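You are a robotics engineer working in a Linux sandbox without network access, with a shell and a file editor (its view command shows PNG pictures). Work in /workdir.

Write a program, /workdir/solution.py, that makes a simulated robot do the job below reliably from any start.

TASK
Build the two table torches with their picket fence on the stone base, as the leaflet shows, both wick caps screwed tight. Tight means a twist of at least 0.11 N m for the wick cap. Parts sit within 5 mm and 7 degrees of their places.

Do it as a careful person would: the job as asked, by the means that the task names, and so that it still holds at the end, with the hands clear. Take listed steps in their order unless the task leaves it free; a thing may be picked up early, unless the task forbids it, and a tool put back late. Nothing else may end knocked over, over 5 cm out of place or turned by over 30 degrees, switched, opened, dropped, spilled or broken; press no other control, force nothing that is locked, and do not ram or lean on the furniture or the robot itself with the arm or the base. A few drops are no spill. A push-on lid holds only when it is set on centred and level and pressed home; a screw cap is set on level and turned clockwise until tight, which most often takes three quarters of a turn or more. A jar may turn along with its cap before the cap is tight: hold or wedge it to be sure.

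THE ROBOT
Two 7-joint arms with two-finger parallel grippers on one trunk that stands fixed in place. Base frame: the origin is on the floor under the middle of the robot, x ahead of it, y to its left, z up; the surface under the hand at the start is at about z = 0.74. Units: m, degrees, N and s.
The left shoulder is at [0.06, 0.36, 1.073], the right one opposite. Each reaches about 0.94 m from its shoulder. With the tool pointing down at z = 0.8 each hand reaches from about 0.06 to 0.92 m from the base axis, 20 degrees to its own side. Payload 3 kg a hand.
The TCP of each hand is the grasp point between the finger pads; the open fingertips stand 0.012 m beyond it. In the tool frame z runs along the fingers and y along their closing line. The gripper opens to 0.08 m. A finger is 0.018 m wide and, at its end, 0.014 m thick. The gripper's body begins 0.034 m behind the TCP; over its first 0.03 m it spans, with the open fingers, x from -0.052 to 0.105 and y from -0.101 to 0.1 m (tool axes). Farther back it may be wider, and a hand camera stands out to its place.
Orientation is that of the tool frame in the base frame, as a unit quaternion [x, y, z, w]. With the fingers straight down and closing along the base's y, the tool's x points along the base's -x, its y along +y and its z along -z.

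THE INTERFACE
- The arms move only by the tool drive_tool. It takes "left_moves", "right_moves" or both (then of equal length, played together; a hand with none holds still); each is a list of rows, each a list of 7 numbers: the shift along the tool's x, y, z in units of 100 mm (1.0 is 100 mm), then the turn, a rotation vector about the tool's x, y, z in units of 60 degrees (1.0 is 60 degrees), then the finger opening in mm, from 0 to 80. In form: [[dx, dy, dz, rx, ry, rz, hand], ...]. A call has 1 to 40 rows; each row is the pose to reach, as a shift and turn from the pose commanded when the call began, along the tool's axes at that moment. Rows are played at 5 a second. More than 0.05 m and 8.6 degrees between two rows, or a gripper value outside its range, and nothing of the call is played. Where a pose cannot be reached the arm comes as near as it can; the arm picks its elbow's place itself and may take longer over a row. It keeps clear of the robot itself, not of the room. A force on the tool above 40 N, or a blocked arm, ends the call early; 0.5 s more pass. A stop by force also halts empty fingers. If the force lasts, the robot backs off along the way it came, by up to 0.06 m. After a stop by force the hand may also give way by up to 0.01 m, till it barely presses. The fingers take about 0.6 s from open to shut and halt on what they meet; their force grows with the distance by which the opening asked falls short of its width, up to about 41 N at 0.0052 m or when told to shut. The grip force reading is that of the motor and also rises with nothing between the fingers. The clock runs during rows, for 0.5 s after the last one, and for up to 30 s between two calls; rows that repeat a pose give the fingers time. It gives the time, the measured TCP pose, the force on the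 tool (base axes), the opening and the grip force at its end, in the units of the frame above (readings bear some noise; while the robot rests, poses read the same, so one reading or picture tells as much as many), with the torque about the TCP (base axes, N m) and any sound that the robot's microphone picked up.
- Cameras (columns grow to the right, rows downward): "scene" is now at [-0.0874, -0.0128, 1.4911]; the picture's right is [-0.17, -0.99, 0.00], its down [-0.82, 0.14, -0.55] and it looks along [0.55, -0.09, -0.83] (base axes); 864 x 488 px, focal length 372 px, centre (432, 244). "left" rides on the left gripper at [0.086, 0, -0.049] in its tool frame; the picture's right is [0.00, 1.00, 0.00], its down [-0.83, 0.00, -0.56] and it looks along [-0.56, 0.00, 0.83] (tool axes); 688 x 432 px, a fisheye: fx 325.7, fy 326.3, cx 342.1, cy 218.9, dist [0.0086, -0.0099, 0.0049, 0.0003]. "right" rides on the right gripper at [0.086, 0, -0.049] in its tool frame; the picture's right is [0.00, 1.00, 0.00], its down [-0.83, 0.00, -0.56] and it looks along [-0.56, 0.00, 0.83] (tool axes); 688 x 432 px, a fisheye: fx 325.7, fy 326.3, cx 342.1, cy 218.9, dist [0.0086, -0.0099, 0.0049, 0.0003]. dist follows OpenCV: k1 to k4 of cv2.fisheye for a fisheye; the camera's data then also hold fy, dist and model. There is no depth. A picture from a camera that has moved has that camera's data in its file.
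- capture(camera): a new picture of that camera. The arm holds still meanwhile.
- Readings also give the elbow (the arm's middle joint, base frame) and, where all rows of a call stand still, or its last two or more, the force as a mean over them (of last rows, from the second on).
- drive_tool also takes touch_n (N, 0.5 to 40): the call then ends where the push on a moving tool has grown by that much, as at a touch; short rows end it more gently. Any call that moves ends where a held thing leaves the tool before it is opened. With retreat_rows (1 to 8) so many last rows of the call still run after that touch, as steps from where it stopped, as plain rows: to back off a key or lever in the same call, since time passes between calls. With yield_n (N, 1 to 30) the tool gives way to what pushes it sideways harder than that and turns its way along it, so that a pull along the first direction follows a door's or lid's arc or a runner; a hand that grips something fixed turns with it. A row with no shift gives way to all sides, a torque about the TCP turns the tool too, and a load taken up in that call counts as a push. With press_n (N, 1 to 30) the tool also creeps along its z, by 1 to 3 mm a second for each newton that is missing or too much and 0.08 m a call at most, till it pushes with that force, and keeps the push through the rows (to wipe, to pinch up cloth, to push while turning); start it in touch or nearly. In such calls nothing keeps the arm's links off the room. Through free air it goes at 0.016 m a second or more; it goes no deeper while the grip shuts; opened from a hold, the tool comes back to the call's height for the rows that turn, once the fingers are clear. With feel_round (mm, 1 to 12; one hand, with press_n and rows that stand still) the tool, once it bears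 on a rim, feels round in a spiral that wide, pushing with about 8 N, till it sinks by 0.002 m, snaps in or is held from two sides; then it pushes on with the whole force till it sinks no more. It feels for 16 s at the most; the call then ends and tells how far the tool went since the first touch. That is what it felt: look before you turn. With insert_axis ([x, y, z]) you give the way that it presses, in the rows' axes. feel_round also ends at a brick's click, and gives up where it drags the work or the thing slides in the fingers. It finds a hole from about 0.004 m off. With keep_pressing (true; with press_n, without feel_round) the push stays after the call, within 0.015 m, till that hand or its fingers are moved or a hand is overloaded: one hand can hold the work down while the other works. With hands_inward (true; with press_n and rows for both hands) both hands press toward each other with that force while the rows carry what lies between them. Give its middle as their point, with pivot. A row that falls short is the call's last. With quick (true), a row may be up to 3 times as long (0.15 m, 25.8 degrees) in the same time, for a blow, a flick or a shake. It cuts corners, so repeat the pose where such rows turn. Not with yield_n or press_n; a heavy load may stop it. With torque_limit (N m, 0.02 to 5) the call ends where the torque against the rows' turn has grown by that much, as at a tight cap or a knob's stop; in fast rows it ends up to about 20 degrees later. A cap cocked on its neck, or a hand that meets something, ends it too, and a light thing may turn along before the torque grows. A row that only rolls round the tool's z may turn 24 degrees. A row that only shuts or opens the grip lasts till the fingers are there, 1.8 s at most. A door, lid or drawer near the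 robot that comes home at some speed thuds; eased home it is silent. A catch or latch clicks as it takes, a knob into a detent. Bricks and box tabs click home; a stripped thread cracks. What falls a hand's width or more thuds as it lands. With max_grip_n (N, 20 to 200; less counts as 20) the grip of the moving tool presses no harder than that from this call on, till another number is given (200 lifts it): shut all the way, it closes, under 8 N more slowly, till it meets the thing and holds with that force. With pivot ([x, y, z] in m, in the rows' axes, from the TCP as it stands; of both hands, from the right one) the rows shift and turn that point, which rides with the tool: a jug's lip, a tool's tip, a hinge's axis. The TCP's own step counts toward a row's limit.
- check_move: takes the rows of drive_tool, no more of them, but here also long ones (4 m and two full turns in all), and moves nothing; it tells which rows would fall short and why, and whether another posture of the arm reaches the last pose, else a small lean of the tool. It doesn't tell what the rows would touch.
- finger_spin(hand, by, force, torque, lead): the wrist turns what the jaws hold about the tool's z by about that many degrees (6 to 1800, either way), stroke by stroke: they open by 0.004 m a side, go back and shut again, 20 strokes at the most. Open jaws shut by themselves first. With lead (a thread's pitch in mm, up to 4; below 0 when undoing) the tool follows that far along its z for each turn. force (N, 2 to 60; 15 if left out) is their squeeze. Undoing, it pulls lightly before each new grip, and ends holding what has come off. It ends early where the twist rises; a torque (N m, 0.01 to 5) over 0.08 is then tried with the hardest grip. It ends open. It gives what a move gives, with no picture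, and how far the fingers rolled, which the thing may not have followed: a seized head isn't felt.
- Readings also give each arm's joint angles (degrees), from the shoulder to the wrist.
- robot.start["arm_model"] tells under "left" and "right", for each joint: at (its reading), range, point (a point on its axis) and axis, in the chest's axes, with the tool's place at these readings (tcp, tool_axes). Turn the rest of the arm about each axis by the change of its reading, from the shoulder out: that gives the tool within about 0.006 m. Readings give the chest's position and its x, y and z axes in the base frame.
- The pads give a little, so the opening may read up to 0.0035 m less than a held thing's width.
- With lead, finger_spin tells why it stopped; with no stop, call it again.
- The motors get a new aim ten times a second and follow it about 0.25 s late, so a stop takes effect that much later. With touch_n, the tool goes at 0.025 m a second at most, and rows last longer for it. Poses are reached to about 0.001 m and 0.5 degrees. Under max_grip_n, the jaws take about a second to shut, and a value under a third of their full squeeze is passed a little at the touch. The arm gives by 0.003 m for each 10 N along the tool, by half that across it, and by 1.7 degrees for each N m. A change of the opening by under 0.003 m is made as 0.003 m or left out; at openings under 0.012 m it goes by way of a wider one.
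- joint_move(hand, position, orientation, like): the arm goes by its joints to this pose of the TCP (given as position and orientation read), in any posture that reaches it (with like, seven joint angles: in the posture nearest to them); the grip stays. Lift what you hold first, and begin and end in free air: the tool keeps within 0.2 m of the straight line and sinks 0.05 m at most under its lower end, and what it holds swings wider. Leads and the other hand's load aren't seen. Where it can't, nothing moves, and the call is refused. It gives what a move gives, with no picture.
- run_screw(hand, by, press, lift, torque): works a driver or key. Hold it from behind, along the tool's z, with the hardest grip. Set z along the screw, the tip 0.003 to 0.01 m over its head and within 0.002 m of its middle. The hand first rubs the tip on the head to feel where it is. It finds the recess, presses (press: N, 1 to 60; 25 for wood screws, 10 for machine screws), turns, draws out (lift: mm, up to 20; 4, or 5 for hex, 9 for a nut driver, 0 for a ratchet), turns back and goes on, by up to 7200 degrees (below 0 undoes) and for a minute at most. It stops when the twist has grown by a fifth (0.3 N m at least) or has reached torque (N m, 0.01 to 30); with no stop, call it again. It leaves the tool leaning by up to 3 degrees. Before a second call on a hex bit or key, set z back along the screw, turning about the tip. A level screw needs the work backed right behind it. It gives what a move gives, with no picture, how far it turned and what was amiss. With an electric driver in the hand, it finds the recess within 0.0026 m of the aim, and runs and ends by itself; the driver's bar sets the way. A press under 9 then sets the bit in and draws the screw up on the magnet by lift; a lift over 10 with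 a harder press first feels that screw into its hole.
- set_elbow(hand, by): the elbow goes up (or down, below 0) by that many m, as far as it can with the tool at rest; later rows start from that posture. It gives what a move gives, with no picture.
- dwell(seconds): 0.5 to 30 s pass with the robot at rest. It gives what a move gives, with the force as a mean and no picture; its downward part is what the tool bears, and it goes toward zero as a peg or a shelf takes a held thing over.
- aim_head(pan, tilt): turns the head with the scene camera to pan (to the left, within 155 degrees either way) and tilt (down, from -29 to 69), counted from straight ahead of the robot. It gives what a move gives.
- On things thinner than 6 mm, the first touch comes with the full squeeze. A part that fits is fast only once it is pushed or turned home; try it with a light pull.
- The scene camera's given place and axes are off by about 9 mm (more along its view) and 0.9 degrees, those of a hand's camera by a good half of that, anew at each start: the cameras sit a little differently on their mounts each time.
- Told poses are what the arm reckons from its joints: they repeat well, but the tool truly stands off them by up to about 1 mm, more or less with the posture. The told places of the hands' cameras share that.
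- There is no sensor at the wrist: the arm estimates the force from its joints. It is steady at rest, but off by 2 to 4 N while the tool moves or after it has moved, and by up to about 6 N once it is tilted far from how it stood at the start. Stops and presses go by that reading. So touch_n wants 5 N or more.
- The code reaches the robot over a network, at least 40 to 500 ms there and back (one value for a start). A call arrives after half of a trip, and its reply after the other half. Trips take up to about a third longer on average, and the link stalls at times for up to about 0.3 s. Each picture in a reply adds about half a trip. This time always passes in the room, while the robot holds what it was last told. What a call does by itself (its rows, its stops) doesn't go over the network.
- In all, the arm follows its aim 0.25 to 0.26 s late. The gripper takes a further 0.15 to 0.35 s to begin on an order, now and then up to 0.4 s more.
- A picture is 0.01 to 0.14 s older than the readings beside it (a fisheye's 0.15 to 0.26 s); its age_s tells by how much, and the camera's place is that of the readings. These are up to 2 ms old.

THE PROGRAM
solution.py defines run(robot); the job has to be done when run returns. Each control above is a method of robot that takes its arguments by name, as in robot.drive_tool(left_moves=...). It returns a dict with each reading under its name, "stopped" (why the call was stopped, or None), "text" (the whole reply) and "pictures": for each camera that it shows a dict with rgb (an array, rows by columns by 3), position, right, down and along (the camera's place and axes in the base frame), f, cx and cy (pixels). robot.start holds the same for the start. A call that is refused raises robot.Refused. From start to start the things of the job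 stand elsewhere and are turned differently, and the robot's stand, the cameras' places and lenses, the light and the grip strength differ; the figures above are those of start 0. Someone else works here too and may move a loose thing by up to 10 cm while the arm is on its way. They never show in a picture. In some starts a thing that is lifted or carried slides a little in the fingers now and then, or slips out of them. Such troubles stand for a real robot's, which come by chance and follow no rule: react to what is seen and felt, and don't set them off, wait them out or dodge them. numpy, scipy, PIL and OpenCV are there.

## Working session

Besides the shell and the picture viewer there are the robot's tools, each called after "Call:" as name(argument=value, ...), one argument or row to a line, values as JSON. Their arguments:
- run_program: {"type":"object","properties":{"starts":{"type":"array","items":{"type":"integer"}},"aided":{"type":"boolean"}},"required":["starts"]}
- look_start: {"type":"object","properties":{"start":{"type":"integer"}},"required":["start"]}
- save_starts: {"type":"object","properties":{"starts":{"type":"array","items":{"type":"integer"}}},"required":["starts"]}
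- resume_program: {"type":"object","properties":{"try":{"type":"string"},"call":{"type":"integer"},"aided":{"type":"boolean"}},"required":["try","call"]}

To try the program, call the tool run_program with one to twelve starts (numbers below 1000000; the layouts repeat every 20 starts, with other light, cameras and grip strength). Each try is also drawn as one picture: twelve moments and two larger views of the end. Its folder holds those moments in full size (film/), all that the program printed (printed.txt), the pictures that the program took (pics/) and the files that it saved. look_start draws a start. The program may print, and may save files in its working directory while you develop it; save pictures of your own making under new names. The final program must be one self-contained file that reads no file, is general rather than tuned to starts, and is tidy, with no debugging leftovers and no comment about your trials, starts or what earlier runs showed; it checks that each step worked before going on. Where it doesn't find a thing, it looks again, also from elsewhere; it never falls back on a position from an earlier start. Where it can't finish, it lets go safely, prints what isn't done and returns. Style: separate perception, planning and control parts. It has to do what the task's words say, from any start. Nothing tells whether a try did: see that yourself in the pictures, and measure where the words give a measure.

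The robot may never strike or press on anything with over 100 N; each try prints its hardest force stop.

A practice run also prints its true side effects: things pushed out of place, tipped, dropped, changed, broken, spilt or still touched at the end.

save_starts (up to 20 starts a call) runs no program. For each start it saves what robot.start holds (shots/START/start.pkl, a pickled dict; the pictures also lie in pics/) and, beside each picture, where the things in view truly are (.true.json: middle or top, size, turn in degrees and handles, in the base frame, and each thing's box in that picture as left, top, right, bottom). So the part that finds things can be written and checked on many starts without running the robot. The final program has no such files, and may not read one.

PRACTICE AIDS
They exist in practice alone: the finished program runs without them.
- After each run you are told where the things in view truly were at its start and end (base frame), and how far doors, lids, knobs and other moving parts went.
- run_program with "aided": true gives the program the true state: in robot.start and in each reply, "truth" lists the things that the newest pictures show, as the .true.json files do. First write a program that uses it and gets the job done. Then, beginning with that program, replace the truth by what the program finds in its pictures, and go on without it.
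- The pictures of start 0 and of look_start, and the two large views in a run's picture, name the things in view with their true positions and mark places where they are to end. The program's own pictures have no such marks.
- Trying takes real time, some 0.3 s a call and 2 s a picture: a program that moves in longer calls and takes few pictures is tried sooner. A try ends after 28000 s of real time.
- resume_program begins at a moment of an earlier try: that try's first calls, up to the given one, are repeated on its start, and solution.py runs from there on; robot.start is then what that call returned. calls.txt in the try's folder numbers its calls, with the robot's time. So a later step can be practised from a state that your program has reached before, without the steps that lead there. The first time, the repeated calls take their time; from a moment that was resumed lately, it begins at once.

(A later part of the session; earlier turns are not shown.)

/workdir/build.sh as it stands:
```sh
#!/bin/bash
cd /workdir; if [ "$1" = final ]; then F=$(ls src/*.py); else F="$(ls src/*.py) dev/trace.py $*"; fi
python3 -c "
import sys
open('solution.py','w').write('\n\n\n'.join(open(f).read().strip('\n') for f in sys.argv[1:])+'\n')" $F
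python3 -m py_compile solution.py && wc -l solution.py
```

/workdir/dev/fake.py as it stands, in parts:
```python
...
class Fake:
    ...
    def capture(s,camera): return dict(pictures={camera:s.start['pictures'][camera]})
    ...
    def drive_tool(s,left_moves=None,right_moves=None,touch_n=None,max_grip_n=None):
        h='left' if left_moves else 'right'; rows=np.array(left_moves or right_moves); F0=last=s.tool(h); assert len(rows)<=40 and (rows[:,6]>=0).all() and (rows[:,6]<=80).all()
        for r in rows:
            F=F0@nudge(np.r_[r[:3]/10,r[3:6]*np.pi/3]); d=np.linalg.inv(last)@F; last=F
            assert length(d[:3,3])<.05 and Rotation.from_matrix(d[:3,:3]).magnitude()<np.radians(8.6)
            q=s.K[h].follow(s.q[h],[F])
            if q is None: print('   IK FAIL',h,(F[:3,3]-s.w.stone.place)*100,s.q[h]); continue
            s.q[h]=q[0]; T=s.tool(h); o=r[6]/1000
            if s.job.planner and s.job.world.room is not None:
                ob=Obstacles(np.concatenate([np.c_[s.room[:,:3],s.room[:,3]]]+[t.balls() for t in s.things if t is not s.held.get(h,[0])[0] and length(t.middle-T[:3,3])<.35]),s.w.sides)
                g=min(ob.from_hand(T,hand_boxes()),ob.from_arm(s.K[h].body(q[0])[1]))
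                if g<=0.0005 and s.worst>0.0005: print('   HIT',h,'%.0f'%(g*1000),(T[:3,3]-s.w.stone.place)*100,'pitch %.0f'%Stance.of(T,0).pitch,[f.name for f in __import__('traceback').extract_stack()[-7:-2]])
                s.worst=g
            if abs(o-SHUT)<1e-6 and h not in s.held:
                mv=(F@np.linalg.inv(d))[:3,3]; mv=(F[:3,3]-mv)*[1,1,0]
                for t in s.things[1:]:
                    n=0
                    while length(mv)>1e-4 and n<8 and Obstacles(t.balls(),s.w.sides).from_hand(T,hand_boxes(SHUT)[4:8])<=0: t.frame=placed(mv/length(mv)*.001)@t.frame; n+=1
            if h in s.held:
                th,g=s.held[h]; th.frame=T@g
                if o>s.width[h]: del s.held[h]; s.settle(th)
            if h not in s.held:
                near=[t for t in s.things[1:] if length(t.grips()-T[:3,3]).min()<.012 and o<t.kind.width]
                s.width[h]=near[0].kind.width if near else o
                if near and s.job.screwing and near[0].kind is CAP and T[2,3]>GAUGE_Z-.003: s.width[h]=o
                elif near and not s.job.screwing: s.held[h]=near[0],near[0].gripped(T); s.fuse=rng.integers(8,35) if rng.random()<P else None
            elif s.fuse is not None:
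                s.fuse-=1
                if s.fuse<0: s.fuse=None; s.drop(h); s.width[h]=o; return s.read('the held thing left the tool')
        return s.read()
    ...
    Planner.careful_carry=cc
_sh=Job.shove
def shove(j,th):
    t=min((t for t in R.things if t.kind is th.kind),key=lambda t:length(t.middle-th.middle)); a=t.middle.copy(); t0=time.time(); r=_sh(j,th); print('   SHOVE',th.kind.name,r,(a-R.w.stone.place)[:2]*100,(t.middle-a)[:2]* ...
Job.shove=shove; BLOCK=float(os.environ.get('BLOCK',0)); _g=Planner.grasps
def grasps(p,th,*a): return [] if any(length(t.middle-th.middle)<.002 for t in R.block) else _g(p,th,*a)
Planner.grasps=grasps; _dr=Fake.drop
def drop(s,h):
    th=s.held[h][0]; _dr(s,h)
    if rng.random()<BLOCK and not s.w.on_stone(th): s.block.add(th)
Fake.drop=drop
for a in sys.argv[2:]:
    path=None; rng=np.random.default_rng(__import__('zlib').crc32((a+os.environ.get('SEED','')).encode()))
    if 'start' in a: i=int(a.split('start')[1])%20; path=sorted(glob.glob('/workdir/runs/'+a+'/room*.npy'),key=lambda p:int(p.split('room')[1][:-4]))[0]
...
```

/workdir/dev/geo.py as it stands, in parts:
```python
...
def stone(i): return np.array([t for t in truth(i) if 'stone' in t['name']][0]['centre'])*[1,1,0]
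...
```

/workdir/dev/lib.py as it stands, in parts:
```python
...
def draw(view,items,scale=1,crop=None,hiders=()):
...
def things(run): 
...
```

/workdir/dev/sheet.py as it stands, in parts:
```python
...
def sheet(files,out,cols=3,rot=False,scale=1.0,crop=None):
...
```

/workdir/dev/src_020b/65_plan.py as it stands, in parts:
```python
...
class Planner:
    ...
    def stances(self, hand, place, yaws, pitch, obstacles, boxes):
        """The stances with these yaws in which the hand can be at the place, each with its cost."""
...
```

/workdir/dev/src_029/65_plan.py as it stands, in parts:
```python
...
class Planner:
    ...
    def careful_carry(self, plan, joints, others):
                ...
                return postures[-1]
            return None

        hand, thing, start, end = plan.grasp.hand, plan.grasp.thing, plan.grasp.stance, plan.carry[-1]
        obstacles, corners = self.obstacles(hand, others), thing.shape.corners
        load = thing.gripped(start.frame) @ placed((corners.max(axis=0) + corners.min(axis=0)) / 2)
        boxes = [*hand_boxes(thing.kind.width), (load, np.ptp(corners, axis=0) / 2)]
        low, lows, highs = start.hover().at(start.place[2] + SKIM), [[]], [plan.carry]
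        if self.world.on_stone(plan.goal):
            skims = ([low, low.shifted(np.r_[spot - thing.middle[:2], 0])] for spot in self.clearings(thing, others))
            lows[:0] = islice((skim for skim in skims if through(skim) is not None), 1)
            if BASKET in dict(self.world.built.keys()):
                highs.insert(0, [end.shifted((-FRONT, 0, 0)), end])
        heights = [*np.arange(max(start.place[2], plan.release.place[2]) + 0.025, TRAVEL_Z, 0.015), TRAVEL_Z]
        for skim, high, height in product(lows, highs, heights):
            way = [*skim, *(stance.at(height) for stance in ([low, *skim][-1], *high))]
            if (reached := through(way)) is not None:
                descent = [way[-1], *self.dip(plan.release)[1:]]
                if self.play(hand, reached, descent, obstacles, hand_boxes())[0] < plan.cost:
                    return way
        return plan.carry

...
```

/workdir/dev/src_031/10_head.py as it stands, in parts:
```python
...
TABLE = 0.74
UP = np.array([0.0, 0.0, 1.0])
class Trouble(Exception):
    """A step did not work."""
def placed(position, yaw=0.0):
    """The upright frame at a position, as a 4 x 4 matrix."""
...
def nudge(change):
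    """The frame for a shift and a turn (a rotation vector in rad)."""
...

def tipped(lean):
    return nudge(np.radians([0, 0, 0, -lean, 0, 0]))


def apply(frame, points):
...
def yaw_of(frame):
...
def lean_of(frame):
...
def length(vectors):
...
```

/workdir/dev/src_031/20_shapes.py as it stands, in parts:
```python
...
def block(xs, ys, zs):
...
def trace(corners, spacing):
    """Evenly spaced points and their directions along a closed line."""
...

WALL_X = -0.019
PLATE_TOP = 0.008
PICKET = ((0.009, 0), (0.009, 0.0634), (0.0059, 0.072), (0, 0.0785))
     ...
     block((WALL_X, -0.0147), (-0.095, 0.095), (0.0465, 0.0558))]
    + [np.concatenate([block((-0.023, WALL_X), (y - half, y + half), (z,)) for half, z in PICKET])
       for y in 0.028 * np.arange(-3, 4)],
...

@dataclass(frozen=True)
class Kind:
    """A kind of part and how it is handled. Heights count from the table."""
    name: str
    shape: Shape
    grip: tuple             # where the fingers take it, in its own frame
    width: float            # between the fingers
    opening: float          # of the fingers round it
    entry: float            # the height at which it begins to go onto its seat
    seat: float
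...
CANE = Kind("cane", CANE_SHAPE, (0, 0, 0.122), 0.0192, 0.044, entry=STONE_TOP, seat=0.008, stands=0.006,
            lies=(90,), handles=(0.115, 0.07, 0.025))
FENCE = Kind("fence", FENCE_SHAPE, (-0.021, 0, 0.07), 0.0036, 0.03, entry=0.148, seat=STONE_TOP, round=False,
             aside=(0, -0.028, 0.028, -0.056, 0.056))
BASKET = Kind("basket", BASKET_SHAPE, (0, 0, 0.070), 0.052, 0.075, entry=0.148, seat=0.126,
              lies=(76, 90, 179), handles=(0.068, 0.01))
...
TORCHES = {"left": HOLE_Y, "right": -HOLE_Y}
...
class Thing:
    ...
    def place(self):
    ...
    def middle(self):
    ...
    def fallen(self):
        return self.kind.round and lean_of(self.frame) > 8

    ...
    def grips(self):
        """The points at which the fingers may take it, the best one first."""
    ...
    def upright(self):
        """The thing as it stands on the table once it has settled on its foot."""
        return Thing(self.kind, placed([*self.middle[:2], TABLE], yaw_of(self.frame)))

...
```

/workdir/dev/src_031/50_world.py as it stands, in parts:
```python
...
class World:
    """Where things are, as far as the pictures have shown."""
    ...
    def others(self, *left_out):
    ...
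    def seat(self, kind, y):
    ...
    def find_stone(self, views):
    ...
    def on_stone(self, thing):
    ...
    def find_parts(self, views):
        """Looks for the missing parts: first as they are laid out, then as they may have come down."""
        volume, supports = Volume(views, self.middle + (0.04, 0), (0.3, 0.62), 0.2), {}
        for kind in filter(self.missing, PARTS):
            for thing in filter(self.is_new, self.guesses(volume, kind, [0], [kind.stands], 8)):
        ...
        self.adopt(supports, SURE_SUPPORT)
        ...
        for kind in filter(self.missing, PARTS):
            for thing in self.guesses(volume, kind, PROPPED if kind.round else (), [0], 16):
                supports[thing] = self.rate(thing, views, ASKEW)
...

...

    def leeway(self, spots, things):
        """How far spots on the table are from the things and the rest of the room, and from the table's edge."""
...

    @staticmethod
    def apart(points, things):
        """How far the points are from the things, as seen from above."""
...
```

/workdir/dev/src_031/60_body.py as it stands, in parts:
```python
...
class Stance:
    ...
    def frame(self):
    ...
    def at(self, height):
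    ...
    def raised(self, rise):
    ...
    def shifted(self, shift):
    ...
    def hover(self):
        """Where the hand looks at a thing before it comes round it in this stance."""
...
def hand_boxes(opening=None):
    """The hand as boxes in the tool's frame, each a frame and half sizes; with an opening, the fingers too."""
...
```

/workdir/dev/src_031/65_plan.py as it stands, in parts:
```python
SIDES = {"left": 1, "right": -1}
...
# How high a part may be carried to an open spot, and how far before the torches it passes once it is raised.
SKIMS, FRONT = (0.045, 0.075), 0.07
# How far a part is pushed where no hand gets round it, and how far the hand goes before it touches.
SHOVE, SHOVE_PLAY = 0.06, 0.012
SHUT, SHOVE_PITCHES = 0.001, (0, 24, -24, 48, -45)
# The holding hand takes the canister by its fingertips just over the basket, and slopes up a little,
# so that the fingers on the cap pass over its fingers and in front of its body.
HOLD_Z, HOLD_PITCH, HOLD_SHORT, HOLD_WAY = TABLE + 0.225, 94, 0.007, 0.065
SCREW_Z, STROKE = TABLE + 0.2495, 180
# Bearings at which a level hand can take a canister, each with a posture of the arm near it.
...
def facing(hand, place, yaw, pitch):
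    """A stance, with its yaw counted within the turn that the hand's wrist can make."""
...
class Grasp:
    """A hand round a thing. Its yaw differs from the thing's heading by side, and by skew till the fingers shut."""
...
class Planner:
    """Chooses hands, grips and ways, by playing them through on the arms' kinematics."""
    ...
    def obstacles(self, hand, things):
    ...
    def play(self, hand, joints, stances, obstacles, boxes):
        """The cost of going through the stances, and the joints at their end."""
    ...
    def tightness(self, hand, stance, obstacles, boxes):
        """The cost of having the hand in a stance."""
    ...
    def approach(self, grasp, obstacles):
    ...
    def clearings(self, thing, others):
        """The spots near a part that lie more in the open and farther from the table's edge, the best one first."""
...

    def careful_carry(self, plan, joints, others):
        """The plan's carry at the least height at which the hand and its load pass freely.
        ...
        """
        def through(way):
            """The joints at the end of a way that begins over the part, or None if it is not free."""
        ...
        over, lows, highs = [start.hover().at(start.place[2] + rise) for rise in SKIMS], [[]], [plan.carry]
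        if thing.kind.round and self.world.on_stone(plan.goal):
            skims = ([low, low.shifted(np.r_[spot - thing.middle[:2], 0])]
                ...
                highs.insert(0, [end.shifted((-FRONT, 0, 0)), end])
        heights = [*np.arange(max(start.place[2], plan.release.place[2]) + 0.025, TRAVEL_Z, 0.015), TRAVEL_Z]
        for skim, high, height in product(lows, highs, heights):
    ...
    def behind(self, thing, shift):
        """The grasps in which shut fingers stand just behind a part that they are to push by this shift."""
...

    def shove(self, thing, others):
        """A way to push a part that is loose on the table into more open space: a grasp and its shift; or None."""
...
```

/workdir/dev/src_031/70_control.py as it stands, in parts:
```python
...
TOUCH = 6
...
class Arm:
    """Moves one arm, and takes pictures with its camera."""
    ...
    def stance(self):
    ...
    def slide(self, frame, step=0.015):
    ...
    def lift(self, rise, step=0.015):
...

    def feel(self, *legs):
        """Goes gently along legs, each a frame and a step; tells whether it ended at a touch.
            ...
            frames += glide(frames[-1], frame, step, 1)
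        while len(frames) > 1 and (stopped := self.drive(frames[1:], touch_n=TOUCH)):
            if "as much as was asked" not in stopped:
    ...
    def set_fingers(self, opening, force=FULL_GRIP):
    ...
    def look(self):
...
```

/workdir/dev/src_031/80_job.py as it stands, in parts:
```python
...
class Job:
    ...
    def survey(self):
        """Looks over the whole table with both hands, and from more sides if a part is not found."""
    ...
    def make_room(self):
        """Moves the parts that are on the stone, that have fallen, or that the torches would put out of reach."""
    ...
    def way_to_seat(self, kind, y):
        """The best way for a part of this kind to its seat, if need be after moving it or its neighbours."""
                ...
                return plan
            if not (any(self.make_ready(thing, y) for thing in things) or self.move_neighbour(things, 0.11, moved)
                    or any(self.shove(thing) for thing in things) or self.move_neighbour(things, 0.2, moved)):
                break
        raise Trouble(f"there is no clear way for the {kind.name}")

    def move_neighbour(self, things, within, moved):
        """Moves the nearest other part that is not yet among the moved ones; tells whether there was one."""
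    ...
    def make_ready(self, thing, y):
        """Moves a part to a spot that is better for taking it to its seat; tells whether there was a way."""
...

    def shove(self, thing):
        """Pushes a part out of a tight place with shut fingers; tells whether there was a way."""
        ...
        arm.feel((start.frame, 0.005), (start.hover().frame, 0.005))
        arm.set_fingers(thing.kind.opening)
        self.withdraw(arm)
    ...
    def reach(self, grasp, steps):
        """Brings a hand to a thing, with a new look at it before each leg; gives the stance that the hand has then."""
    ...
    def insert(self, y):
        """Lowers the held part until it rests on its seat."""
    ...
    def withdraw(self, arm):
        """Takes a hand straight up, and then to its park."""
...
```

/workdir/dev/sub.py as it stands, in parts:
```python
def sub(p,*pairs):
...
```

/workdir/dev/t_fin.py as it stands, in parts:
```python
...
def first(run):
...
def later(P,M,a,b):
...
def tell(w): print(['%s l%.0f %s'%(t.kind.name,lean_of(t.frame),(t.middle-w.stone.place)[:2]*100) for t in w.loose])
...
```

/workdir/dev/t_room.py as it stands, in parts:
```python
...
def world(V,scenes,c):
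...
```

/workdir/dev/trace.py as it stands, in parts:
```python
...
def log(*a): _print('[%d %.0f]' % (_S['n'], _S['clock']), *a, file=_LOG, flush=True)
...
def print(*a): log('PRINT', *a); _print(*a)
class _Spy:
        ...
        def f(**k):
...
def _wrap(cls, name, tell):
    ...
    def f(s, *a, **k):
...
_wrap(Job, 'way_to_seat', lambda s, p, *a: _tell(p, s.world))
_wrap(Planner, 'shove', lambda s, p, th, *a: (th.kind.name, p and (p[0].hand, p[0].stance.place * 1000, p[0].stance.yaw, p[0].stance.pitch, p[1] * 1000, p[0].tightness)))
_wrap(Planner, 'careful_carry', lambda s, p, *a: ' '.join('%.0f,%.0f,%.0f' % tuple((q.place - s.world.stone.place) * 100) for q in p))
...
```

```bash
cd /workdir/dev; cat sub.py; python3 - <<'E'
from sub import sub
sub('src/10_head.py',('''def tipped(lean):
    return nudge(np.radians([0, 0, 0, -lean, 0, 0]))''','''def tipped(lean):
    """The frame whose z leans toward -x, which is toward a fence's face."""
    return nudge(np.radians([0, 0, 0, 0, -lean, 0]))'''))
sub('src/20_shapes.py',
('''WALL_X = -0.019
''','''FACE_X, WALL_X = -0.023, -0.019
'''),
('block((-0.023, WALL_X)','block((FACE_X, WALL_X)'),
('''             aside=(0, -0.028, 0.028, -0.056, 0.056))''','''             lies=(90,), aside=(0, -0.028, 0.028, -0.056, 0.056))'''),
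('''        return self.kind.round and lean_of(self.frame) > 8''','''        return lean_of(self.frame) > (8 if self.kind.round else 30)'''),
('''placed([*self.middle[:2], TABLE], yaw_of(self.frame)))''','''placed([*self.middle[:2], TABLE], self.heading))'''))
sub('src/50_world.py',
('''PROPPED if kind.round else (), [0], 16)''','''PROPPED, [0], 16)'''))
sub('src/65_plan.py',
('''SKIMS, FRONT = (0.045, 0.075), 0.07
''','''SKIMS, FRONT = (0.045, 0.075), 0.07
# How far before its seat the fence is raised.
FENCE_FRONTS = (0.11, 0.13)
'''),
('''SHUT, SHOVE_PITCHES = 0.001, (0, 24, -24, 48, -45)
''','''SHUT, SHOVE_PITCHES = 0.001, (0, 24, -24, 48, -45)
# The arc about a fallen fence's heel on which the fingertips' edge pushes its plate down: its radius, how far
# before the plate it begins and how far past the vertical it ends. The edge is ahead of and under the TCP.
ARC_RADIUS, ARC_PLAY, ARC_END, FINGER_EDGE = 0.036, 28, 57, (0.009, 0, -0.012)
'''),
(('''    def careful_carry(self''','''        def through(way)'''),'''    def skims(self, plan, lows, others):
        """Low ways from over a part to a spot for raising it. The fence is brought square before the stone."""
        thing, end = plan.grasp.thing, plan.carry[-1]
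        if thing.kind.round:
            return ([low, low.shifted(np.r_[spot - thing.middle[:2], 0])]
                    for spot, low in product(self.clearings(thing, others), lows))
        return ([low, end.shifted((-front, 0, 0)).at(low.place[2])] for low, front in product(lows, FENCE_FRONTS))

    def careful_carry(self, plan, joints, others):
        """The plan's carry at the least height at which the hand and its load pass freely.

        A part is not raised near the table's edge, and keeps on the near side of the torches.
        """
'''),
(('''        if thing.kind.round and self.world.on_stone(plan.goal):''','''        heights = [*np'''),'''        if self.world.on_stone(plan.goal):
            lows[:0] = islice((skim for skim in self.skims(plan, over, others) if through(skim) is not None), 1)
            if BASKET in dict(self.world.built.keys()):
                highs.insert(0, [end.shifted((-FRONT, 0, 0)), end])
            elif thing.kind is FENCE:
                highs.insert(0, [end])
'''),
(('''    def shove(self, thing, others):''','''    @staticmethod
    def dip'''),'''    def push(self, grasps, shifts, others):
        """The best way to push from one of the grasps through the shifts, or None."""
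        boxes, around = hand_boxes(SHUT), {hand: self.obstacles(hand, others) for hand in SIDES}
        ways = {grasp: [grasp.stance, *map(grasp.stance.shifted, shifts)] for grasp in grasps}
        for grasp, way in ways.items():
            grasp.tightness += sum(self.tightness(grasp.hand, stance, around[grasp.hand], boxes) for stance in way)
        for grasp in sorted((grasp for grasp in ways if grasp.tightness < np.inf), key=lambda grasp: grasp.tightness):
            if self.approach(grasp, self.obstacles(grasp.hand, [*others, grasp.thing])).cost < np.inf:
                way = [grasp.approach.stances[-1], grasp.stance.hover(), *ways[grasp]]
                if self.play(grasp.hand, grasp.approach.joints, way, around[grasp.hand], boxes)[0] < np.inf:
                    return Push(grasp, shifts)
        return None

    def shove(self, thing, others):
        """A way to push a part that is loose on the table into more open space, or None."""
        if self.world.on_stone(thing) or thing.kind is CANE and not thing.fallen:
            return None
        shifts = (shift * (1 + SHOVE_PLAY / SHOVE) for shift in self.shifts(thing, others))
        pushes = (self.push(self.behind(thing, shift), [shift], others) for shift in shifts)
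        return next(filter(None, pushes), None)

    def roll_over(self, thing, others):
        """A way to roll a fence that has fallen on its face back onto its foot, or None."""
        if thing.kind is not FENCE or not thing.fallen:
            return None
        heel = placed(apply(thing.frame, (FACE_X, 0, 0)), thing.heading)
        if min(self.world.leeway(apply(heel, [(0.02, 0, 0)])[:, :2], others)) < 0.015:
            return None
        turns = np.radians(np.linspace(90 - lean_of(thing.frame) - ARC_PLAY, ARC_END, 5))
        arc = apply(heel, ARC_RADIUS * np.c_[np.sin(turns), 0 * turns, np.cos(turns)] - FINGER_EDGE)
        grasps = [Grasp(hand, thing, facing(hand, arc[0], thing.heading + side, 0), SHUT, side, 0, side / 180)
                  for hand, side in product(SIDES, (0, 180))]
        return self.push(grasps, arc[1:] - arc[0], others)

'''),
('''@dataclass
class Screwing:''','''@dataclass
class Push:
    """How shut fingers push a part: from a grasp, through shifts that count from there."""
    grasp: Grasp
    shifts: list


@dataclass
class Screwing:'''))
sub('src/80_job.py',
(('''            if not (any(self.make_ready''','''                break
        raise Trouble(f"there is no clear'''),'''            if not (any(self.make_ready(thing, y) or self.push(self.planner.roll_over, thing) for thing in things)
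                    or self.move_neighbour(things, 0.11, moved)
                    or any(self.push(self.planner.shove, thing) for thing in things)
                    or self.move_neighbour(things, 0.2, moved)):
'''),
(('''    def shove(self, thing):''','''        arm.set_fingers(thing.kind.opening)'''),'''    def push(self, planning, thing):
        """Pushes a part with shut fingers as the planning says, and looks round; tells whether there was a way."""
        plan = planning(thing, self.world.others(thing))
        if plan is None:
            return False
        arm, start = self.arms[plan.grasp.hand], self.reach(plan.grasp, steps=(0.005,))
        arm.feel(*((start.shifted(shift).frame, 0.003) for shift in plan.shifts))
        back = start if planning == self.planner.shove else arm.stance
        arm.feel((back.frame, 0.005), (back.hover().frame, 0.005))
'''))
E
cd ..; sed -n '/def push(self, planning/,/def reach/p' src/80_job.py; sed -n '/def skims/,/def to_seat/p' src/65_plan.py
```

```text
def sub(p,*pairs):
    p='/workdir/'+p; s=open(p).read()
    for a,b in pairs:
        if isinstance(a,tuple):
            i=s.index(a[0]); j=s.index(a[1],i) if a[1] else len(s); s=s[:i]+b+s[j:]
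        else:
            assert s.count(a)==1,(p,a,s.count(a))
            s=s.replace(a,b)
    open(p,'w').write(s)
    def push(self, planning, thing):
        """Pushes a part with shut fingers as the planning says, and looks round; tells whether there was a way."""
        plan = planning(thing, self.world.others(thing))
        if plan is None:
            return False
        arm, start = self.arms[plan.grasp.hand], self.reach(plan.grasp, steps=(0.005,))
        arm.feel(*((start.shifted(shift).frame, 0.003) for shift in plan.shifts))
        back = start if planning == self.planner.shove else arm.stance
        arm.feel((back.frame, 0.005), (back.hover().frame, 0.005))
        arm.set_fingers(thing.kind.opening)
        self.withdraw(arm)
        self.survey()
        return True

    def reach(self, grasp, steps):
    def skims(self, plan, lows, others):
        """Low ways from over a part to a spot for raising it. The fence is brought square before the stone."""
        thing, end = plan.grasp.thing, plan.carry[-1]
        if thing.kind.round:
            return ([low, low.shifted(np.r_[spot - thing.middle[:2], 0])]
                    for spot, low in product(self.clearings(thing, others), lows))
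        return ([low, end.shifted((-front, 0, 0)).at(low.place[2])] for low, front in product(lows, FENCE_FRONTS))

    def careful_carry(self, plan, joints, others):
        """The plan's carry at the least height at which the hand and its load pass freely.

        A part is not raised near the table's edge, and keeps on the near side of the torches.
        """
        def through(way):
            """The joints at the end of a way that begins over the part, or None if it is not free."""
            lift = start.way_out(way[0].place[2])
            postures = self.kinematics[hand].follow(joints, route([start, *lift, *way[1:]]))
            if postures and self.cost(hand, postures[-len(route(way)) - 1:], obstacles, boxes) < 0.3:
                return postures[-1]
            return None

        hand, thing, start, end = plan.grasp.hand, plan.grasp.thing, plan.grasp.stance, plan.carry[-1]
        obstacles, corners = self.obstacles(hand, others), thing.shape.corners
        load = thing.gripped(start.frame) @ placed((corners.max(axis=0) + corners.min(axis=0)) / 2)
        boxes = [*hand_boxes(thing.kind.width), (load, np.ptp(corners, axis=0) / 2)]
        over, lows, highs = [start.hover().at(start.place[2] + rise) for rise in SKIMS], [[]], [plan.carry]
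        if self.world.on_stone(plan.goal):
            lows[:0] = islice((skim for skim in self.skims(plan, over, others) if through(skim) is not None), 1)
            if BASKET in dict(self.world.built.keys()):
                highs.insert(0, [end.shifted((-FRONT, 0, 0)), end])
            elif thing.kind is FENCE:
                highs.insert(0, [end])
        heights = [*np.arange(max(start.place[2], plan.release.place[2]) + 0.025, TRAVEL_Z, 0.015), TRAVEL_Z]
        for skim, high, height in product(lows, highs, heights):
            way = [*skim, *(stance.at(height) for stance in ((skim or over)[-1], *high))]
            if (reached := through(way)) is not None:
                descent = [way[-1], *self.dip(plan.release)[1:]]
                if self.play(hand, reached, descent, obstacles, hand_boxes())[0] < plan.cost:
                    return way
        return plan.carry

    def to_seat(self, thing, y, others):
```

```bash
cd /workdir/dev; python3 - <<'E'
from sub import sub
sub('src/65_plan.py',
('''"""How shut fingers push a part: from a grasp, through shifts that count from there."""''','''"""How shut fingers push a part: from a grasp, through shifts that count from there. The last one frees them."""'''),
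('''self.push(self.behind(thing, shift), [shift], others)''','''self.push(self.behind(thing, shift), [shift, 0 * shift], others)'''),
('''self.push(grasps, arc[1:] - arc[0], others)''','''self.push(grasps, [*arc[1:], arc[-1] + 0.02 * UP] - arc[0], others)'''))
sub('src/80_job.py',
(('''        arm.feel(*((start.shifted(shift).frame, 0.003) for shift in plan.shifts))''','''        arm.set_fingers(thing.kind.opening)'''),
'''        *way, free = map(start.shifted, plan.shifts)
        arm.feel(*((stance.frame, 0.003) for stance in way))
        arm.feel((free.frame, 0.005), (free.hover().frame, 0.005))
'''))
sub('dev/trace.py',("_wrap(Planner, 'shove', lambda s, p, th, *a: (th.kind.name, p and (p[0].hand, p[0].stance.place * 1000, p[0].stance.yaw, p[0].stance.pitch, p[1] * 1000, p[0].tightness)))",
"for _n in ('shove', 'roll_over'): _wrap(Planner, _n, lambda s, p, th, *a: (th.kind.name, p and (p.grasp.hand, p.grasp.stance.place * 1000, p.grasp.stance.yaw, p.grasp.stance.pitch, (np.array(p.shifts) * 1000).round().tolist(), p.grasp.tightness)))"))
sub('dev/fake.py',(('_sh=Job.shove','Planner.grasps=grasps'),'''BLOCK=float(os.environ.get('BLOCK',0)); _g=Planner.grasps
_sh=Job.push
def shove(j,pl,th):
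    t=min((t for t in R.things if t.kind is th.kind),key=lambda t:length(t.middle-th.middle)); a=t.middle.copy(); t0=time.time(); r=_sh(j,pl,th)
    if r or pl.__name__=='shove': print('   PUSH',pl.__name__,th.kind.name,r,(a-R.w.stone.place)[:2]*100,(t.middle-a)[:2]*100,'%.0fs'%(time.time()-t0))
    R.block.discard(t) if r else 0; return r
Job.push=shove
def grasps(p,th,*a): return [] if any(length(t.middle-th.middle)<.002 for t in R.block) else _g(p,th,*a)
'''),("length(t.grips()-T[:3,3]).min()<.012","length(t.grips()-T[:3,3]).min(initial=1)<.012"),
("""                for t in s.things[1:]:
                    n=0""","""                for t in s.things[1:]:
                    if t.kind is FENCE and t.fallen and 'roll_over' in str(getattr(s,'pl','')) and length(t.middle-T[:3,3])<.09:
                        heel=placed(apply(t.frame,(FACE_X,0,0))*[1,1,0]+[0,0,TABLE],t.heading)
                        if apply(np.linalg.inv(heel),T[:3,3])[0]>.012: t.frame=heel@placed((-FACE_X,0,0))
                        continue
                    n=0"""))
sub('dev/fake.py',("t0=time.time(); r=_sh(j,pl,th)","t0=time.time(); R.pl=pl; r=_sh(j,pl,th)"))
E
cat > t_f2.py <<'E'
from t_fin import *
run,a,b=sys.argv[1],int(sys.argv[2]),int(sys.argv[3])
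w,V,M,P,sc=first(run); w.find_parts(V); w.loose=[t for t in w.loose if t.kind not in (CANE,FENCE)]
for y in TORCHES.values(): w.built[CANE,y]=Thing(CANE,w.seat(CANE,y))
V=later(P,M,a,b); print(len(V)); w.find_stone(V); _r=World.rate; S=[]
def rate(s,t,v,sl): r=_r(s,t,v,sl); S.append((r,lean_of(t.frame),t.heading,*((t.middle-w.stone.place)*100))); return r
World.rate=rate; t0=time.process_time(); w.find_parts(V); tell(w); print('cpu',time.process_time()-t0); print(np.array(sorted(S,reverse=True)[:6])*[100,1,1,1,1,1])
F=[t for t in w.loose if t.kind is FENCE]
if F: sheet([draw(v,[(FENCE.shape,F[0].frame)],2,(500,400)) for v in V[:10]],'/workdir/view/f.png',cols=4); print(F[0].frame[:3]*100, F[0].lowest)
E
(python3 t_f2.py 034_start908 142 163 > o1.txt 2>&1 &  python3 t_f2.py 034_start902 143 166 > o2.txt 2>&1; wait); cat o1.txt o2.txt
```

```text
10
['basket l0 [-1.8 40.6]', 'basket l0 [-1.9 26. ]', 'canister l0 [  3.4 -26.2]', 'canister l0 [-17.4 -30.3]', 'cap l0 [ -8.8 -26.3]', 'cap l0 [ -4.8 -31.9]', 'fence l91 [-15.6   2.4]']
cpu 67.377935036
[[  80.6   90.9    6.2  -15.6    2.4    4. ]
 [  41.    90.   172.5   18.   -32.1    2.3]
 [  40.    90.     7.5  -16.     2.9    5.9]
 [  38.6    0.  -172.5  -14.5    2.9    3.9]
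 [  38.3   90.    82.5   27.    -4.1    2.3]
 [  38.2    0.  -172.5  -14.5    2.9    3.9]]
[[  0.3 -11.  -99.4  43.4]
 [-16.4  98.  -10.8   5.7]
 [ 98.6  16.4  -1.5  78. ]] 0.0015452225803658237
10
['basket l0 [-10.2  44. ]', 'basket l0 [-13.4  21.8]', 'canister l0 [ -6.6 -34.3]', 'canister l0 [ -6.  -23.5]', 'cap l0 [  1.4 -22.5]', 'cap l0 [  9.6 -24.1]']
cpu 135.18140155499998
[[  40.8   90.   180.    -4.     4.7    5.9]
 [  40.8   90.  -180.    -4.     4.7    5.9]
 [  40.6   90.  -180.    -4.     1.2    5.9]
 [  40.2   30.  -180.    -5.     1.2    4.5]
 [  40.   135.    -0.    -8.5    1.2    4.4]
 [  39.2   90.   150.    21.   -39.3    2.3]]
```

```bash
cd /workdir; cat > dev/x_top2.py <<'E'
# topples the fence on purpose, and has the job stand it up again
def _x(robot):
    job = Job(robot); w = job.world; job.survey()
    plan = job.way_to_seat(FENCE, 0.0); arm = job.arms[plan.grasp.hand]; th = plan.grasp.thing
    st = job.reach(plan.grasp, steps=(0.005,))
    arm.slide(st.shifted(-0.06 * th.frame[:3, 0]).frame, 0.004); arm.lift(0.08); job.withdraw(arm)
    job.survey(); job.make_room()
    log('plan', job.way_to_seat(FENCE, 0.0).cost)
_run = _x
E
./build.sh dev/x_top2.py
```

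```text
2167 solution.py
```

Call:
run_program(
  starts=[2002,2003],
  aided=true,
)

```text
start 2002: the program crashed; ended at 464 s after 190 calls; force stops 0; side effects: none; picture: runs/035_start2002/film.png
truly, at the start (base frame, m): small picket fence middle [0.499, 0.037, 0.779], turned -86.0 degrees; bamboo cane middle [0.576, 0.343, 0.816], turned -75.0 degrees; torch basket middle [0.467, 0.247, 0.784], turned -113.0 degrees; torch canister middle [0.54, -0.204, 0.773], turned -143.0 degrees; bamboo cane middle [0.592, 0.281, 0.816], turned -75.0 degrees; torch basket middle [0.498, 0.47, 0.784], turned 70.0 degrees; torch canister middle [0.534, -0.311, 0.773], turned -3.0 degrees; wick cap middle [0.696, -0.211, 0.756], turned 167.0 degrees; wick cap middle [0.614, -0.194, 0.756], turned -146.0 degrees; pink rugby ball middle [0.75, 0.41, 0.796], turned -87.0 degrees; cane holder middle [0.584, 0.312, 0.755], turned -75.0 degrees; torch base stone middle [0.6, 0.03, 0.758], turned -90.0 degrees; leaflet middle [0.911, -0.264, 0.873], turned -104.0 degrees
truly, at the end (base frame, m): small picket fence middle [0.412, 0.017, 0.761], turned -90.0 degrees; bamboo cane middle [0.576, 0.343, 0.816], turned -75.0 degrees; torch basket middle [0.467, 0.247, 0.784], turned -113.0 degrees; torch canister middle [0.54, -0.204, 0.773], turned -143.0 degrees; bamboo cane middle [0.592, 0.281, 0.816], turned -75.0 degrees; torch basket middle [0.498, 0.47, 0.784], turned 70.0 degrees; torch canister middle [0.534, -0.311, 0.773], turned -3.0 degrees; wick cap middle [0.696, -0.211, 0.756], turned 167.0 degrees; wick cap middle [0.614, -0.194, 0.756], turned -146.0 degrees; cane holder middle [0.584, 0.312, 0.755], turned -75.0 degrees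; pink rugby ball middle [0.75, 0.41, 0.796], turned -87.0 degrees; leaflet middle [0.911, -0.264, 0.873], turned -104.0 degrees
Traceback (most recent call last):
  File "solution.py", line 2154, in run
    try: _run(_Spy(robot))
         ~~~~^^^^^^^^^^^^^
  File "solution.py", line 2166, in _x
    log('plan', job.way_to_seat(FENCE, 0.0).cost)
                ~~~~~~~~~~~~~~~^^^^^^^^^^^^
  File "solution.py", line 2140, in f
    t = _time.process_time(); out = g(s, *a, **k); log('#', name, tell(s, out, *a), 'cpu %.1f' % (_time.process_time() - t)); return out
                                    ~^^^^^^^^^^^^
  File "solution.py", line 1840, in way_to_seat
    raise Trouble(f"there is no clear way for the {kind.name}")
<run_path>.Trouble: there is no clear way for the fence

start 2003: the program ran to its end; ended at 218 s after 95 calls; force stops 0; side effects: none; picture: runs/035_start2003/film.png
truly, at the start (base frame, m): small picket fence middle [0.38, 0.001, 0.779], turned 84.0 degrees; bamboo cane middle [0.507, 0.246, 0.816], turned -71.0 degrees; torch basket middle [0.396, 0.181, 0.784], turned -142.0 degrees; torch canister middle [0.484, -0.308, 0.773], turned 120.0 degrees; bamboo cane middle [0.527, 0.185, 0.816], turned -71.0 degrees; torch basket middle [0.394, 0.297, 0.784], turned -5.0 degrees; torch canister middle [0.389, -0.215, 0.773], turned -81.0 degrees; wick cap middle [0.474, -0.402, 0.756], turned -50.0 degrees; wick cap middle [0.316, -0.344, 0.756], turned -144.0 degrees; cane holder middle [0.517, 0.216, 0.755], turned -71.0 degrees; pink rugby ball middle [0.65, 0.36, 0.796], turned -87.0 degrees; torch base stone middle [0.5, -0.02, 0.758], turned -90.0 degrees; leaflet middle [0.833, -0.289, 0.873], turned -78.0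 degrees
truly, at the end (base frame, m): small picket fence middle [0.381, 0.001, 0.779], turned 84.0 degrees; bamboo cane middle [0.507, 0.246, 0.816], turned -71.0 degrees; torch basket middle [0.396, 0.181, 0.784], turned -142.0 degrees; torch canister middle [0.484, -0.308, 0.773], turned 120.0 degrees; bamboo cane middle [0.527, 0.185, 0.816], turned -71.0 degrees; torch basket middle [0.394, 0.297, 0.784], turned -5.0 degrees; torch canister middle [0.389, -0.215, 0.773], turned -81.0 degrees; wick cap middle [0.474, -0.402, 0.756], turned -50.0 degrees; wick cap middle [0.316, -0.344, 0.756], turned -144.0 degrees; pink rugby ball middle [0.65, 0.36, 0.796], turned -87.0 degrees; cane holder middle [0.517, 0.216, 0.755], turned -71.0 degrees; leaflet middle [0.833, -0.289, 0.873], turned -78.0 degrees
```

```bash
cd /workdir; for s in 2002 2003; do echo == $s; grep -v " fit \|capture" runs/035_start$s/log.txt | grep -n "#\|T p=" | cut -c1-330; done
```

```text
== 2002
19:[29 39] # find_parts ['cane -1,25', 'cane -2,31', 'fence -10,1', 'basket -10,44', 'basket -13,22', 'canister -7,-34', 'canister -6,-23', 'cap 10,-24', 'cap 1,-22'] cpu 5.4
20:[29 39] # map_room (3906, ['leaflet', 'ball'], array([-560.,  630.]), None) cpu 4.8
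21:[29 39] # way_to_seat l fence at [-10.   1.] l0 y-85 p0 sk0 o30 -> [0. 0.] l0 y-90 p0 z0.846 cost 0.94 via 00 cpu 0.1
23:[32 63]   l drive T p=[480.2  36.3 810.9] yaw -86.0 pit 0.2 w=29.6 F=[-1.6, -1.0, 1.2] j=[7, 27, 28, 130, -27, 28, -30]
27:[35 71] # way_home (0, 0) cpu 0.0
43:[60 106] # find_parts ['cane -1,25', 'cane -2,31', 'basket -10,44', 'basket -13,22', 'canister -7,-34', 'canister -6,-23', 'cap 1,-22', 'cap 10,-24', 'fence lean 90 hd 4 z 1 -16,0'] cpu 34.4
44:[60 106] # map_room (3898, ['leaflet', 'ball'], array([-560.,  630.]), None) cpu 4.4
45:[60 106] # ready ('fence', None) cpu 0.0
46:[60 106] # ready ('fence', None) cpu 0.0
47:[60 106] # roll_over ('fence', ('left', array([448.9,  33.8, 784.9]), np.float64(4.228972756541538), 0, [[13.0, 1.0, 4.0], [26.0, 2.0, 3.0], [38.0, 3.0, -3.0], [47.0, 3.0, -12.0], [47.0, 3.0, 8.0]], 0.0)) cpu 0.1
49:[63 144]   l drive T p=[449.   33.4 784.9] yaw 4.5 pit 0.0 w=0.0 F=[1.3, -0.2, 0.0] j=[3, 31, 32, 132, -38, 26, 72]
50:[64 149]   l drive T p=[492.2  36.3 777.3] yaw 4.0 pit -0.0 w=0.0 F=[0.9, -0.7, 0.5] j=[3, 35, 31, 126, -38, 28, 67] stopped in row 20 (left hand): the force on the tool changed by as much as was asked
51:[65 150]   l drive T p=[495.3  37.2 772.3] yaw 4.0 pit 0.0 w=0.0 F=[0.8, -1.1, 0.5] j=[3, 36, 30, 125, -38, 28, 67]
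52:[66 156]   l drive T p=[496.   37.5 877.9] yaw 4.5 pit 0.0 w=0.0 F=[0.5, -0.4, 0.2] j=[-5, 22, 41, 128, -24, 38, 57]
55:[68 159] # way_home (0, 0) cpu 0.0
71:[93 194] # find_parts ['cane -1,25', 'cane -2,31', 'basket -10,44', 'basket -13,22', 'canister -7,-34', 'canister -6,-23', 'cap 1,-22', 'cap 10,-24', 'fence lean 90 hd 4 z 1 -12,0'] cpu 30.8
72:[93 194] # map_room (3899, ['leaflet', 'ball'], array([-560.,  630.]), None) cpu 4.5
73:[93 194] # ready ('fence', None) cpu 0.0
74:[93 194] # roll_over ('fence', None) cpu 0.0
75:[93 194] # shove ('fence', ('left', array([527.5,  95.5, 765.2]), 0, 0, [[-47.0, -54.0, 0.0], [-0.0, -0.0, 0.0]], np.float64(4.230452015284079))) cpu 1.3
77:[96 232]   l drive T p=[527.8  95.9 765. ] yaw -0.2 pit 0.2 w=0.0 F=[0.0, -0.5, 1.4] j=[2, 35, 24, 126, -33, 25, 53]
78:[97 238]   l drive T p=[481.8  40.8 765.6] yaw 0.3 pit 0.2 w=0.0 F=[-0.3, -0.7, 0.6] j=[8, 34, 25, 128, -35, 25, 62]
79:[98 246]   l drive T p=[528.2  95.7 859.2] yaw -0.2 pit -0.3 w=0.0 F=[1.8, 0.9, -0.6] j=[-6, 22, 35, 129, -22, 34, 44]
82:[100 250] # way_home (0, 0) cpu 0.0
98:[125 284] # find_parts ['cane -1,25', 'cane -2,31', 'basket -10,44', 'basket -13,22', 'canister -7,-34', 'canister -6,-23', 'cap 10,-24', 'cap 1,-22', 'fence lean 90 hd 10 z 1 -17,-2'] cpu 35.6
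99:[125 284] # map_room (3923, ['leaflet', 'ball'], array([-560.,  630.]), None) cpu 4.0
100:[125 284] # ready ('fence', None) cpu 0.0
101:[125 284] # roll_over ('fence', ('left', array([446.1,  14.2, 784.9]), np.float64(10.321313120472098), 0, [[12.0, 2.0, 4.0], [25.0, 5.0, 3.0], [37.0, 7.0, -3.0], [46.0, 8.0, -12.0], [46.0, 8.0, 8.0]], 0.0)) cpu 0.1
103:[128 323]   l drive T p=[447.3  14.  785.4] yaw 10.1 pit 0.2 w=0.0 F=[0.3, -1.5, 0.6] j=[6, 32, 32, 130, -38, 27, 79]
104:[129 328]   l drive T p=[488.3  21.9 777.4] yaw 10.4 pit -0.1 w=0.0 F=[-0.7, -1.0, 0.6] j=[4, 36, 31, 124, -38, 29, 74] stopped in row 19 (left hand): the force on the tool changed by as much as was asked
105:[130 329]   l drive T p=[492.7  22.3 772.5] yaw 10.4 pit -0.1 w=0.0 F=[-0.5, -1.0, 0.2] j=[5, 37, 30, 124, -38, 29, 74]
106:[131 335]   l drive T p=[493.2  23.  877.8] yaw 9.9 pit -0.1 w=0.0 F=[0.6, -0.5, 0.6] j=[-3, 23, 41, 127, -24, 38, 64]
109:[133 338] # way_home (0, 0) cpu 0.0
125:[158 373] # find_parts ['cane -1,25', 'cane -2,31', 'basket -10,44', 'basket -13,22', 'canister -7,-34', 'canister -6,-23', 'cap 10,-24', 'cap 1,-22', 'fence lean 90 hd 11 z 1 -13,-1'] cpu 34.4
126:[158 373] # map_room (3914, ['leaflet', 'ball'], array([-560.,  630.]), None) cpu 4.4
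127:[158 373] # ready ('fence', None) cpu 0.0
128:[158 373] # roll_over ('fence', None) cpu 0.0
129:[158 373] # shove ('fence', ('left', array([530.9,  28.9, 764.9]), 0, 0, [[-71.0, -13.0, 0.0], [-0.0, -0.0, 0.0]], np.float64(5.845808954320604))) cpu 0.7
131:[161 412]   l drive T p=[531.2  29.  765.6] yaw -0.0 pit 0.2 w=0.0 F=[-0.1, -1.1, 1.5] j=[6, 40, 27, 118, -35, 30, 58]
132:[162 418]   l drive T p=[461.3  15.5 765.6] yaw 0.1 pit -0.1 w=0.0 F=[0.4, -1.4, 0.6] j=[10, 35, 26, 127, -36, 25, 66]
133:[163 426]   l drive T p=[530.7  28.8 859.8] yaw 0.1 pit -0.1 w=0.0 F=[1.1, -0.1, 1.0] j=[0, 28, 35, 121, -25, 39, 52]
136:[165 429] # way_home (0, 0) cpu 0.0
152:[190 464] # find_parts ['cane -1,25', 'cane -2,31', 'basket -10,44', 'basket -13,22', 'canister -7,-34', 'canister -6,-23', 'cap 1,-22', 'cap 10,-24', 'fence lean 90 hd 0 z 1 -19,-1'] cpu 35.2
153:[190 464] # map_room (3914, ['leaflet', 'ball'], array([-560.,  630.]), None) cpu 4.7
162:    t = _time.process_time(); out = g(s, *a, **k); log('#', name, tell(s, out, *a), 'cpu %.1f' % (_time.process_time() - t)); return out
== 2003
19:[29 40] # find_parts ['cane 1,27', 'cane 3,21', 'fence -12,2', 'basket -11,32', 'basket -10,20', 'canister -2,-29', 'canister -11,-19', 'cap -18,-32', 'cap -3,-38'] cpu 34.5
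20:[29 40] # map_room (3786, ['leaflet', 'ball'], array([-545.,  645.]), None) cpu 4.9
21:[29 40] # way_to_seat r fence at [-12.   2.] l0 y-96 p0 sk0 o30 -> [0. 0.] l0 y89 p0 z0.846 cost 1.66 via 10 cpu 0.4
23:[32 80]   r drive T p=[399.8  -1.2 810.3] yaw -96.5 pit 0.2 w=30.0 F=[0.2, -0.5, 2.5] j=[-63, -50, 114, 132, 69, 48, 99]
27:[35 88] # way_home (0, 0) cpu 0.0
44:[61 125] # find_parts ['cane 1,27', 'cane 3,21', 'basket -11,32', 'basket -10,20', 'canister -2,-29', 'canister -11,-19', 'cap -18,-32', 'cap -3,-38', 'fence lean 41 hd 174 z 0 -9,2'] cpu 75.0
45:[61 125] # map_room (3824, ['leaflet', 'ball'], array([-545.,  645.]), None) cpu 4.1
46:[61 125] # ready ('fence', None) cpu 0.0
47:[61 125] # ready ('fence', None) cpu 0.0
48:[61 125] # roll_over ('fence', ('left', array([397.5,  -1. , 786. ]), np.float64(-186.1867064861455), 0, [[-5.0, 1.0, -2.0], [-10.0, 1.0, -6.0], [-14.0, 1.0, -10.0], [-17.0, 2.0, -14.0], [-17.0, 2.0, 6.0]], 0.0)) cpu 0.1
51:[65 168]   l drive T p=[397.3  -0.  785.8] yaw -185.8 pit 0.1 w=0.0 F=[-0.6, -1.2, 0.5] j=[27, 25, 17, 137, -20, 20, -125]
52:[66 170]   l drive T p=[380.5   0.8 771.9] yaw -185.8 pit 0.1 w=0.0 F=[-0.6, -1.1, -0.5] j=[29, 26, 15, 138, -22, 18, -122]
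53:[67 176]   l drive T p=[379.4   0.3 876.4] yaw -185.8 pit -0.3 w=0.0 F=[-1.0, -1.1, -0.3] j=[22, 9, 25, 141, -9, 31, -131]
56:[69 179] # way_home (0, 0) cpu 0.0
73:[95 218] # find_parts ['cane 1,27', 'cane 3,21', 'fence -12,2', 'basket -11,32', 'basket -10,20', 'canister -2,-29', 'canister -11,-19', 'cap -3,-38', 'cap -18,-32'] cpu 4.6
74:[95 218] # map_room (3801, ['leaflet', 'ball'], array([-545.,  645.]), None) cpu 4.3
75:[95 218] # way_to_seat r fence at [-12.   2.] l0 y-95 p0 sk0 o30 -> [0. 0.] l0 y90 p0 z0.846 cost 1.60 via 10 cpu 10.2
```

```bash
cd /workdir/dev; python3 - <<'E'
from sub import sub
sub('src/65_plan.py',
(('''# The arc about a fallen fence's heel''','''# The holding hand'''),'''# A fence that lies on its face is rolled about its heel by the fingertips on the upper edge of its plate. They
# go this much deeper than that edge, so that the heel does not slide, till the fence leans by so little.
ROLL_PRESS, ROLL_END, ROLL_FORCE, FINGERTIPS = 0.0025, 22, 22, 0.0125
'''),
(('''        turns = np.radians(np.linspace(90 - lean_of''','''    @staticmethod
    def dip'''),'''        edge = np.array([0.019 - FACE_X, 0, PLATE_TOP]) - (ROLL_PRESS, 0, 0)
        leans = np.linspace(lean_of(thing.frame), ROLL_END, 8)
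        arc = np.array([apply(heel @ tipped(lean), edge) for lean in leans]) + FINGERTIPS * UP
        start = arc[0] + 0.008 * UP
        grasps = [Grasp(hand, thing, facing(hand, start, thing.heading + side, 0), SHUT, side, 0, side / 180)
                  for hand, side in product(SIDES, (0, 180))]
        return self.push(grasps, [*arc, arc[-1] + 0.02 * UP] - start, ROLL_FORCE, others)

'''),
('''def push(self, grasps, shifts, others):''','''def push(self, grasps, shifts, force, others):'''),
('''Push(grasp, shifts)''','''Push(grasp, shifts, force)'''),
('''[shift, 0 * shift], others)''','''[shift, 0 * shift], SHOVE_FORCE, others)'''),
('''SHOVE, SHOVE_PLAY = 0.06, 0.012''','''SHOVE, SHOVE_PLAY, SHOVE_FORCE = 0.06, 0.012, 6'''),
('''    shifts: list
''','''    shifts: list
    force: float
'''))
sub('src/70_control.py',('def feel(self, *legs):','def feel(self, *legs, force=TOUCH):'),('touch_n=TOUCH','touch_n=force'))
sub('src/80_job.py',('arm.feel(*((stance.frame, 0.003) for stance in way))','arm.feel(*((stance.frame, 0.003) for stance in way), force=plan.force)'))
E
cd ..; cat > dev/x_top2.py <<'E'
# topples the fence on purpose, and has the job stand it up again
def _x(robot):
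    job = Job(robot); w = job.world; job.survey()
    plan = job.way_to_seat(FENCE, 0.0); arm = job.arms[plan.grasp.hand]; th = plan.grasp.thing
    st = job.reach(plan.grasp, steps=(0.005,))
    arm.slide(st.shifted(-0.06 * th.frame[:3, 0]).frame, 0.004); arm.lift(0.08)
    th.frame = th.frame @ placed((FACE_X - .01, 0, 0)) @ tipped(90) @ placed((-FACE_X, 0, 0))
    log('seen', w.rate(th, [arm.look()], ((0.015, 0.007, 0.0007, 0, 0, 5),))); job.withdraw(arm)
    job.survey = lambda: robot.capture(camera='scene')
    _feel = Arm.feel
    def feel(s, *legs, **k):
        if 'force' not in k: return _feel(s, *legs)
        _feel(s, *legs[:2], **k); s.look(); return _feel(s, *legs[2:], **k)
    Arm.feel = feel
    log('pushed', job.push(job.planner.roll_over, th))
_run = _x
E
./build.sh dev/x_top2.py
```

```text
2177 solution.py
```

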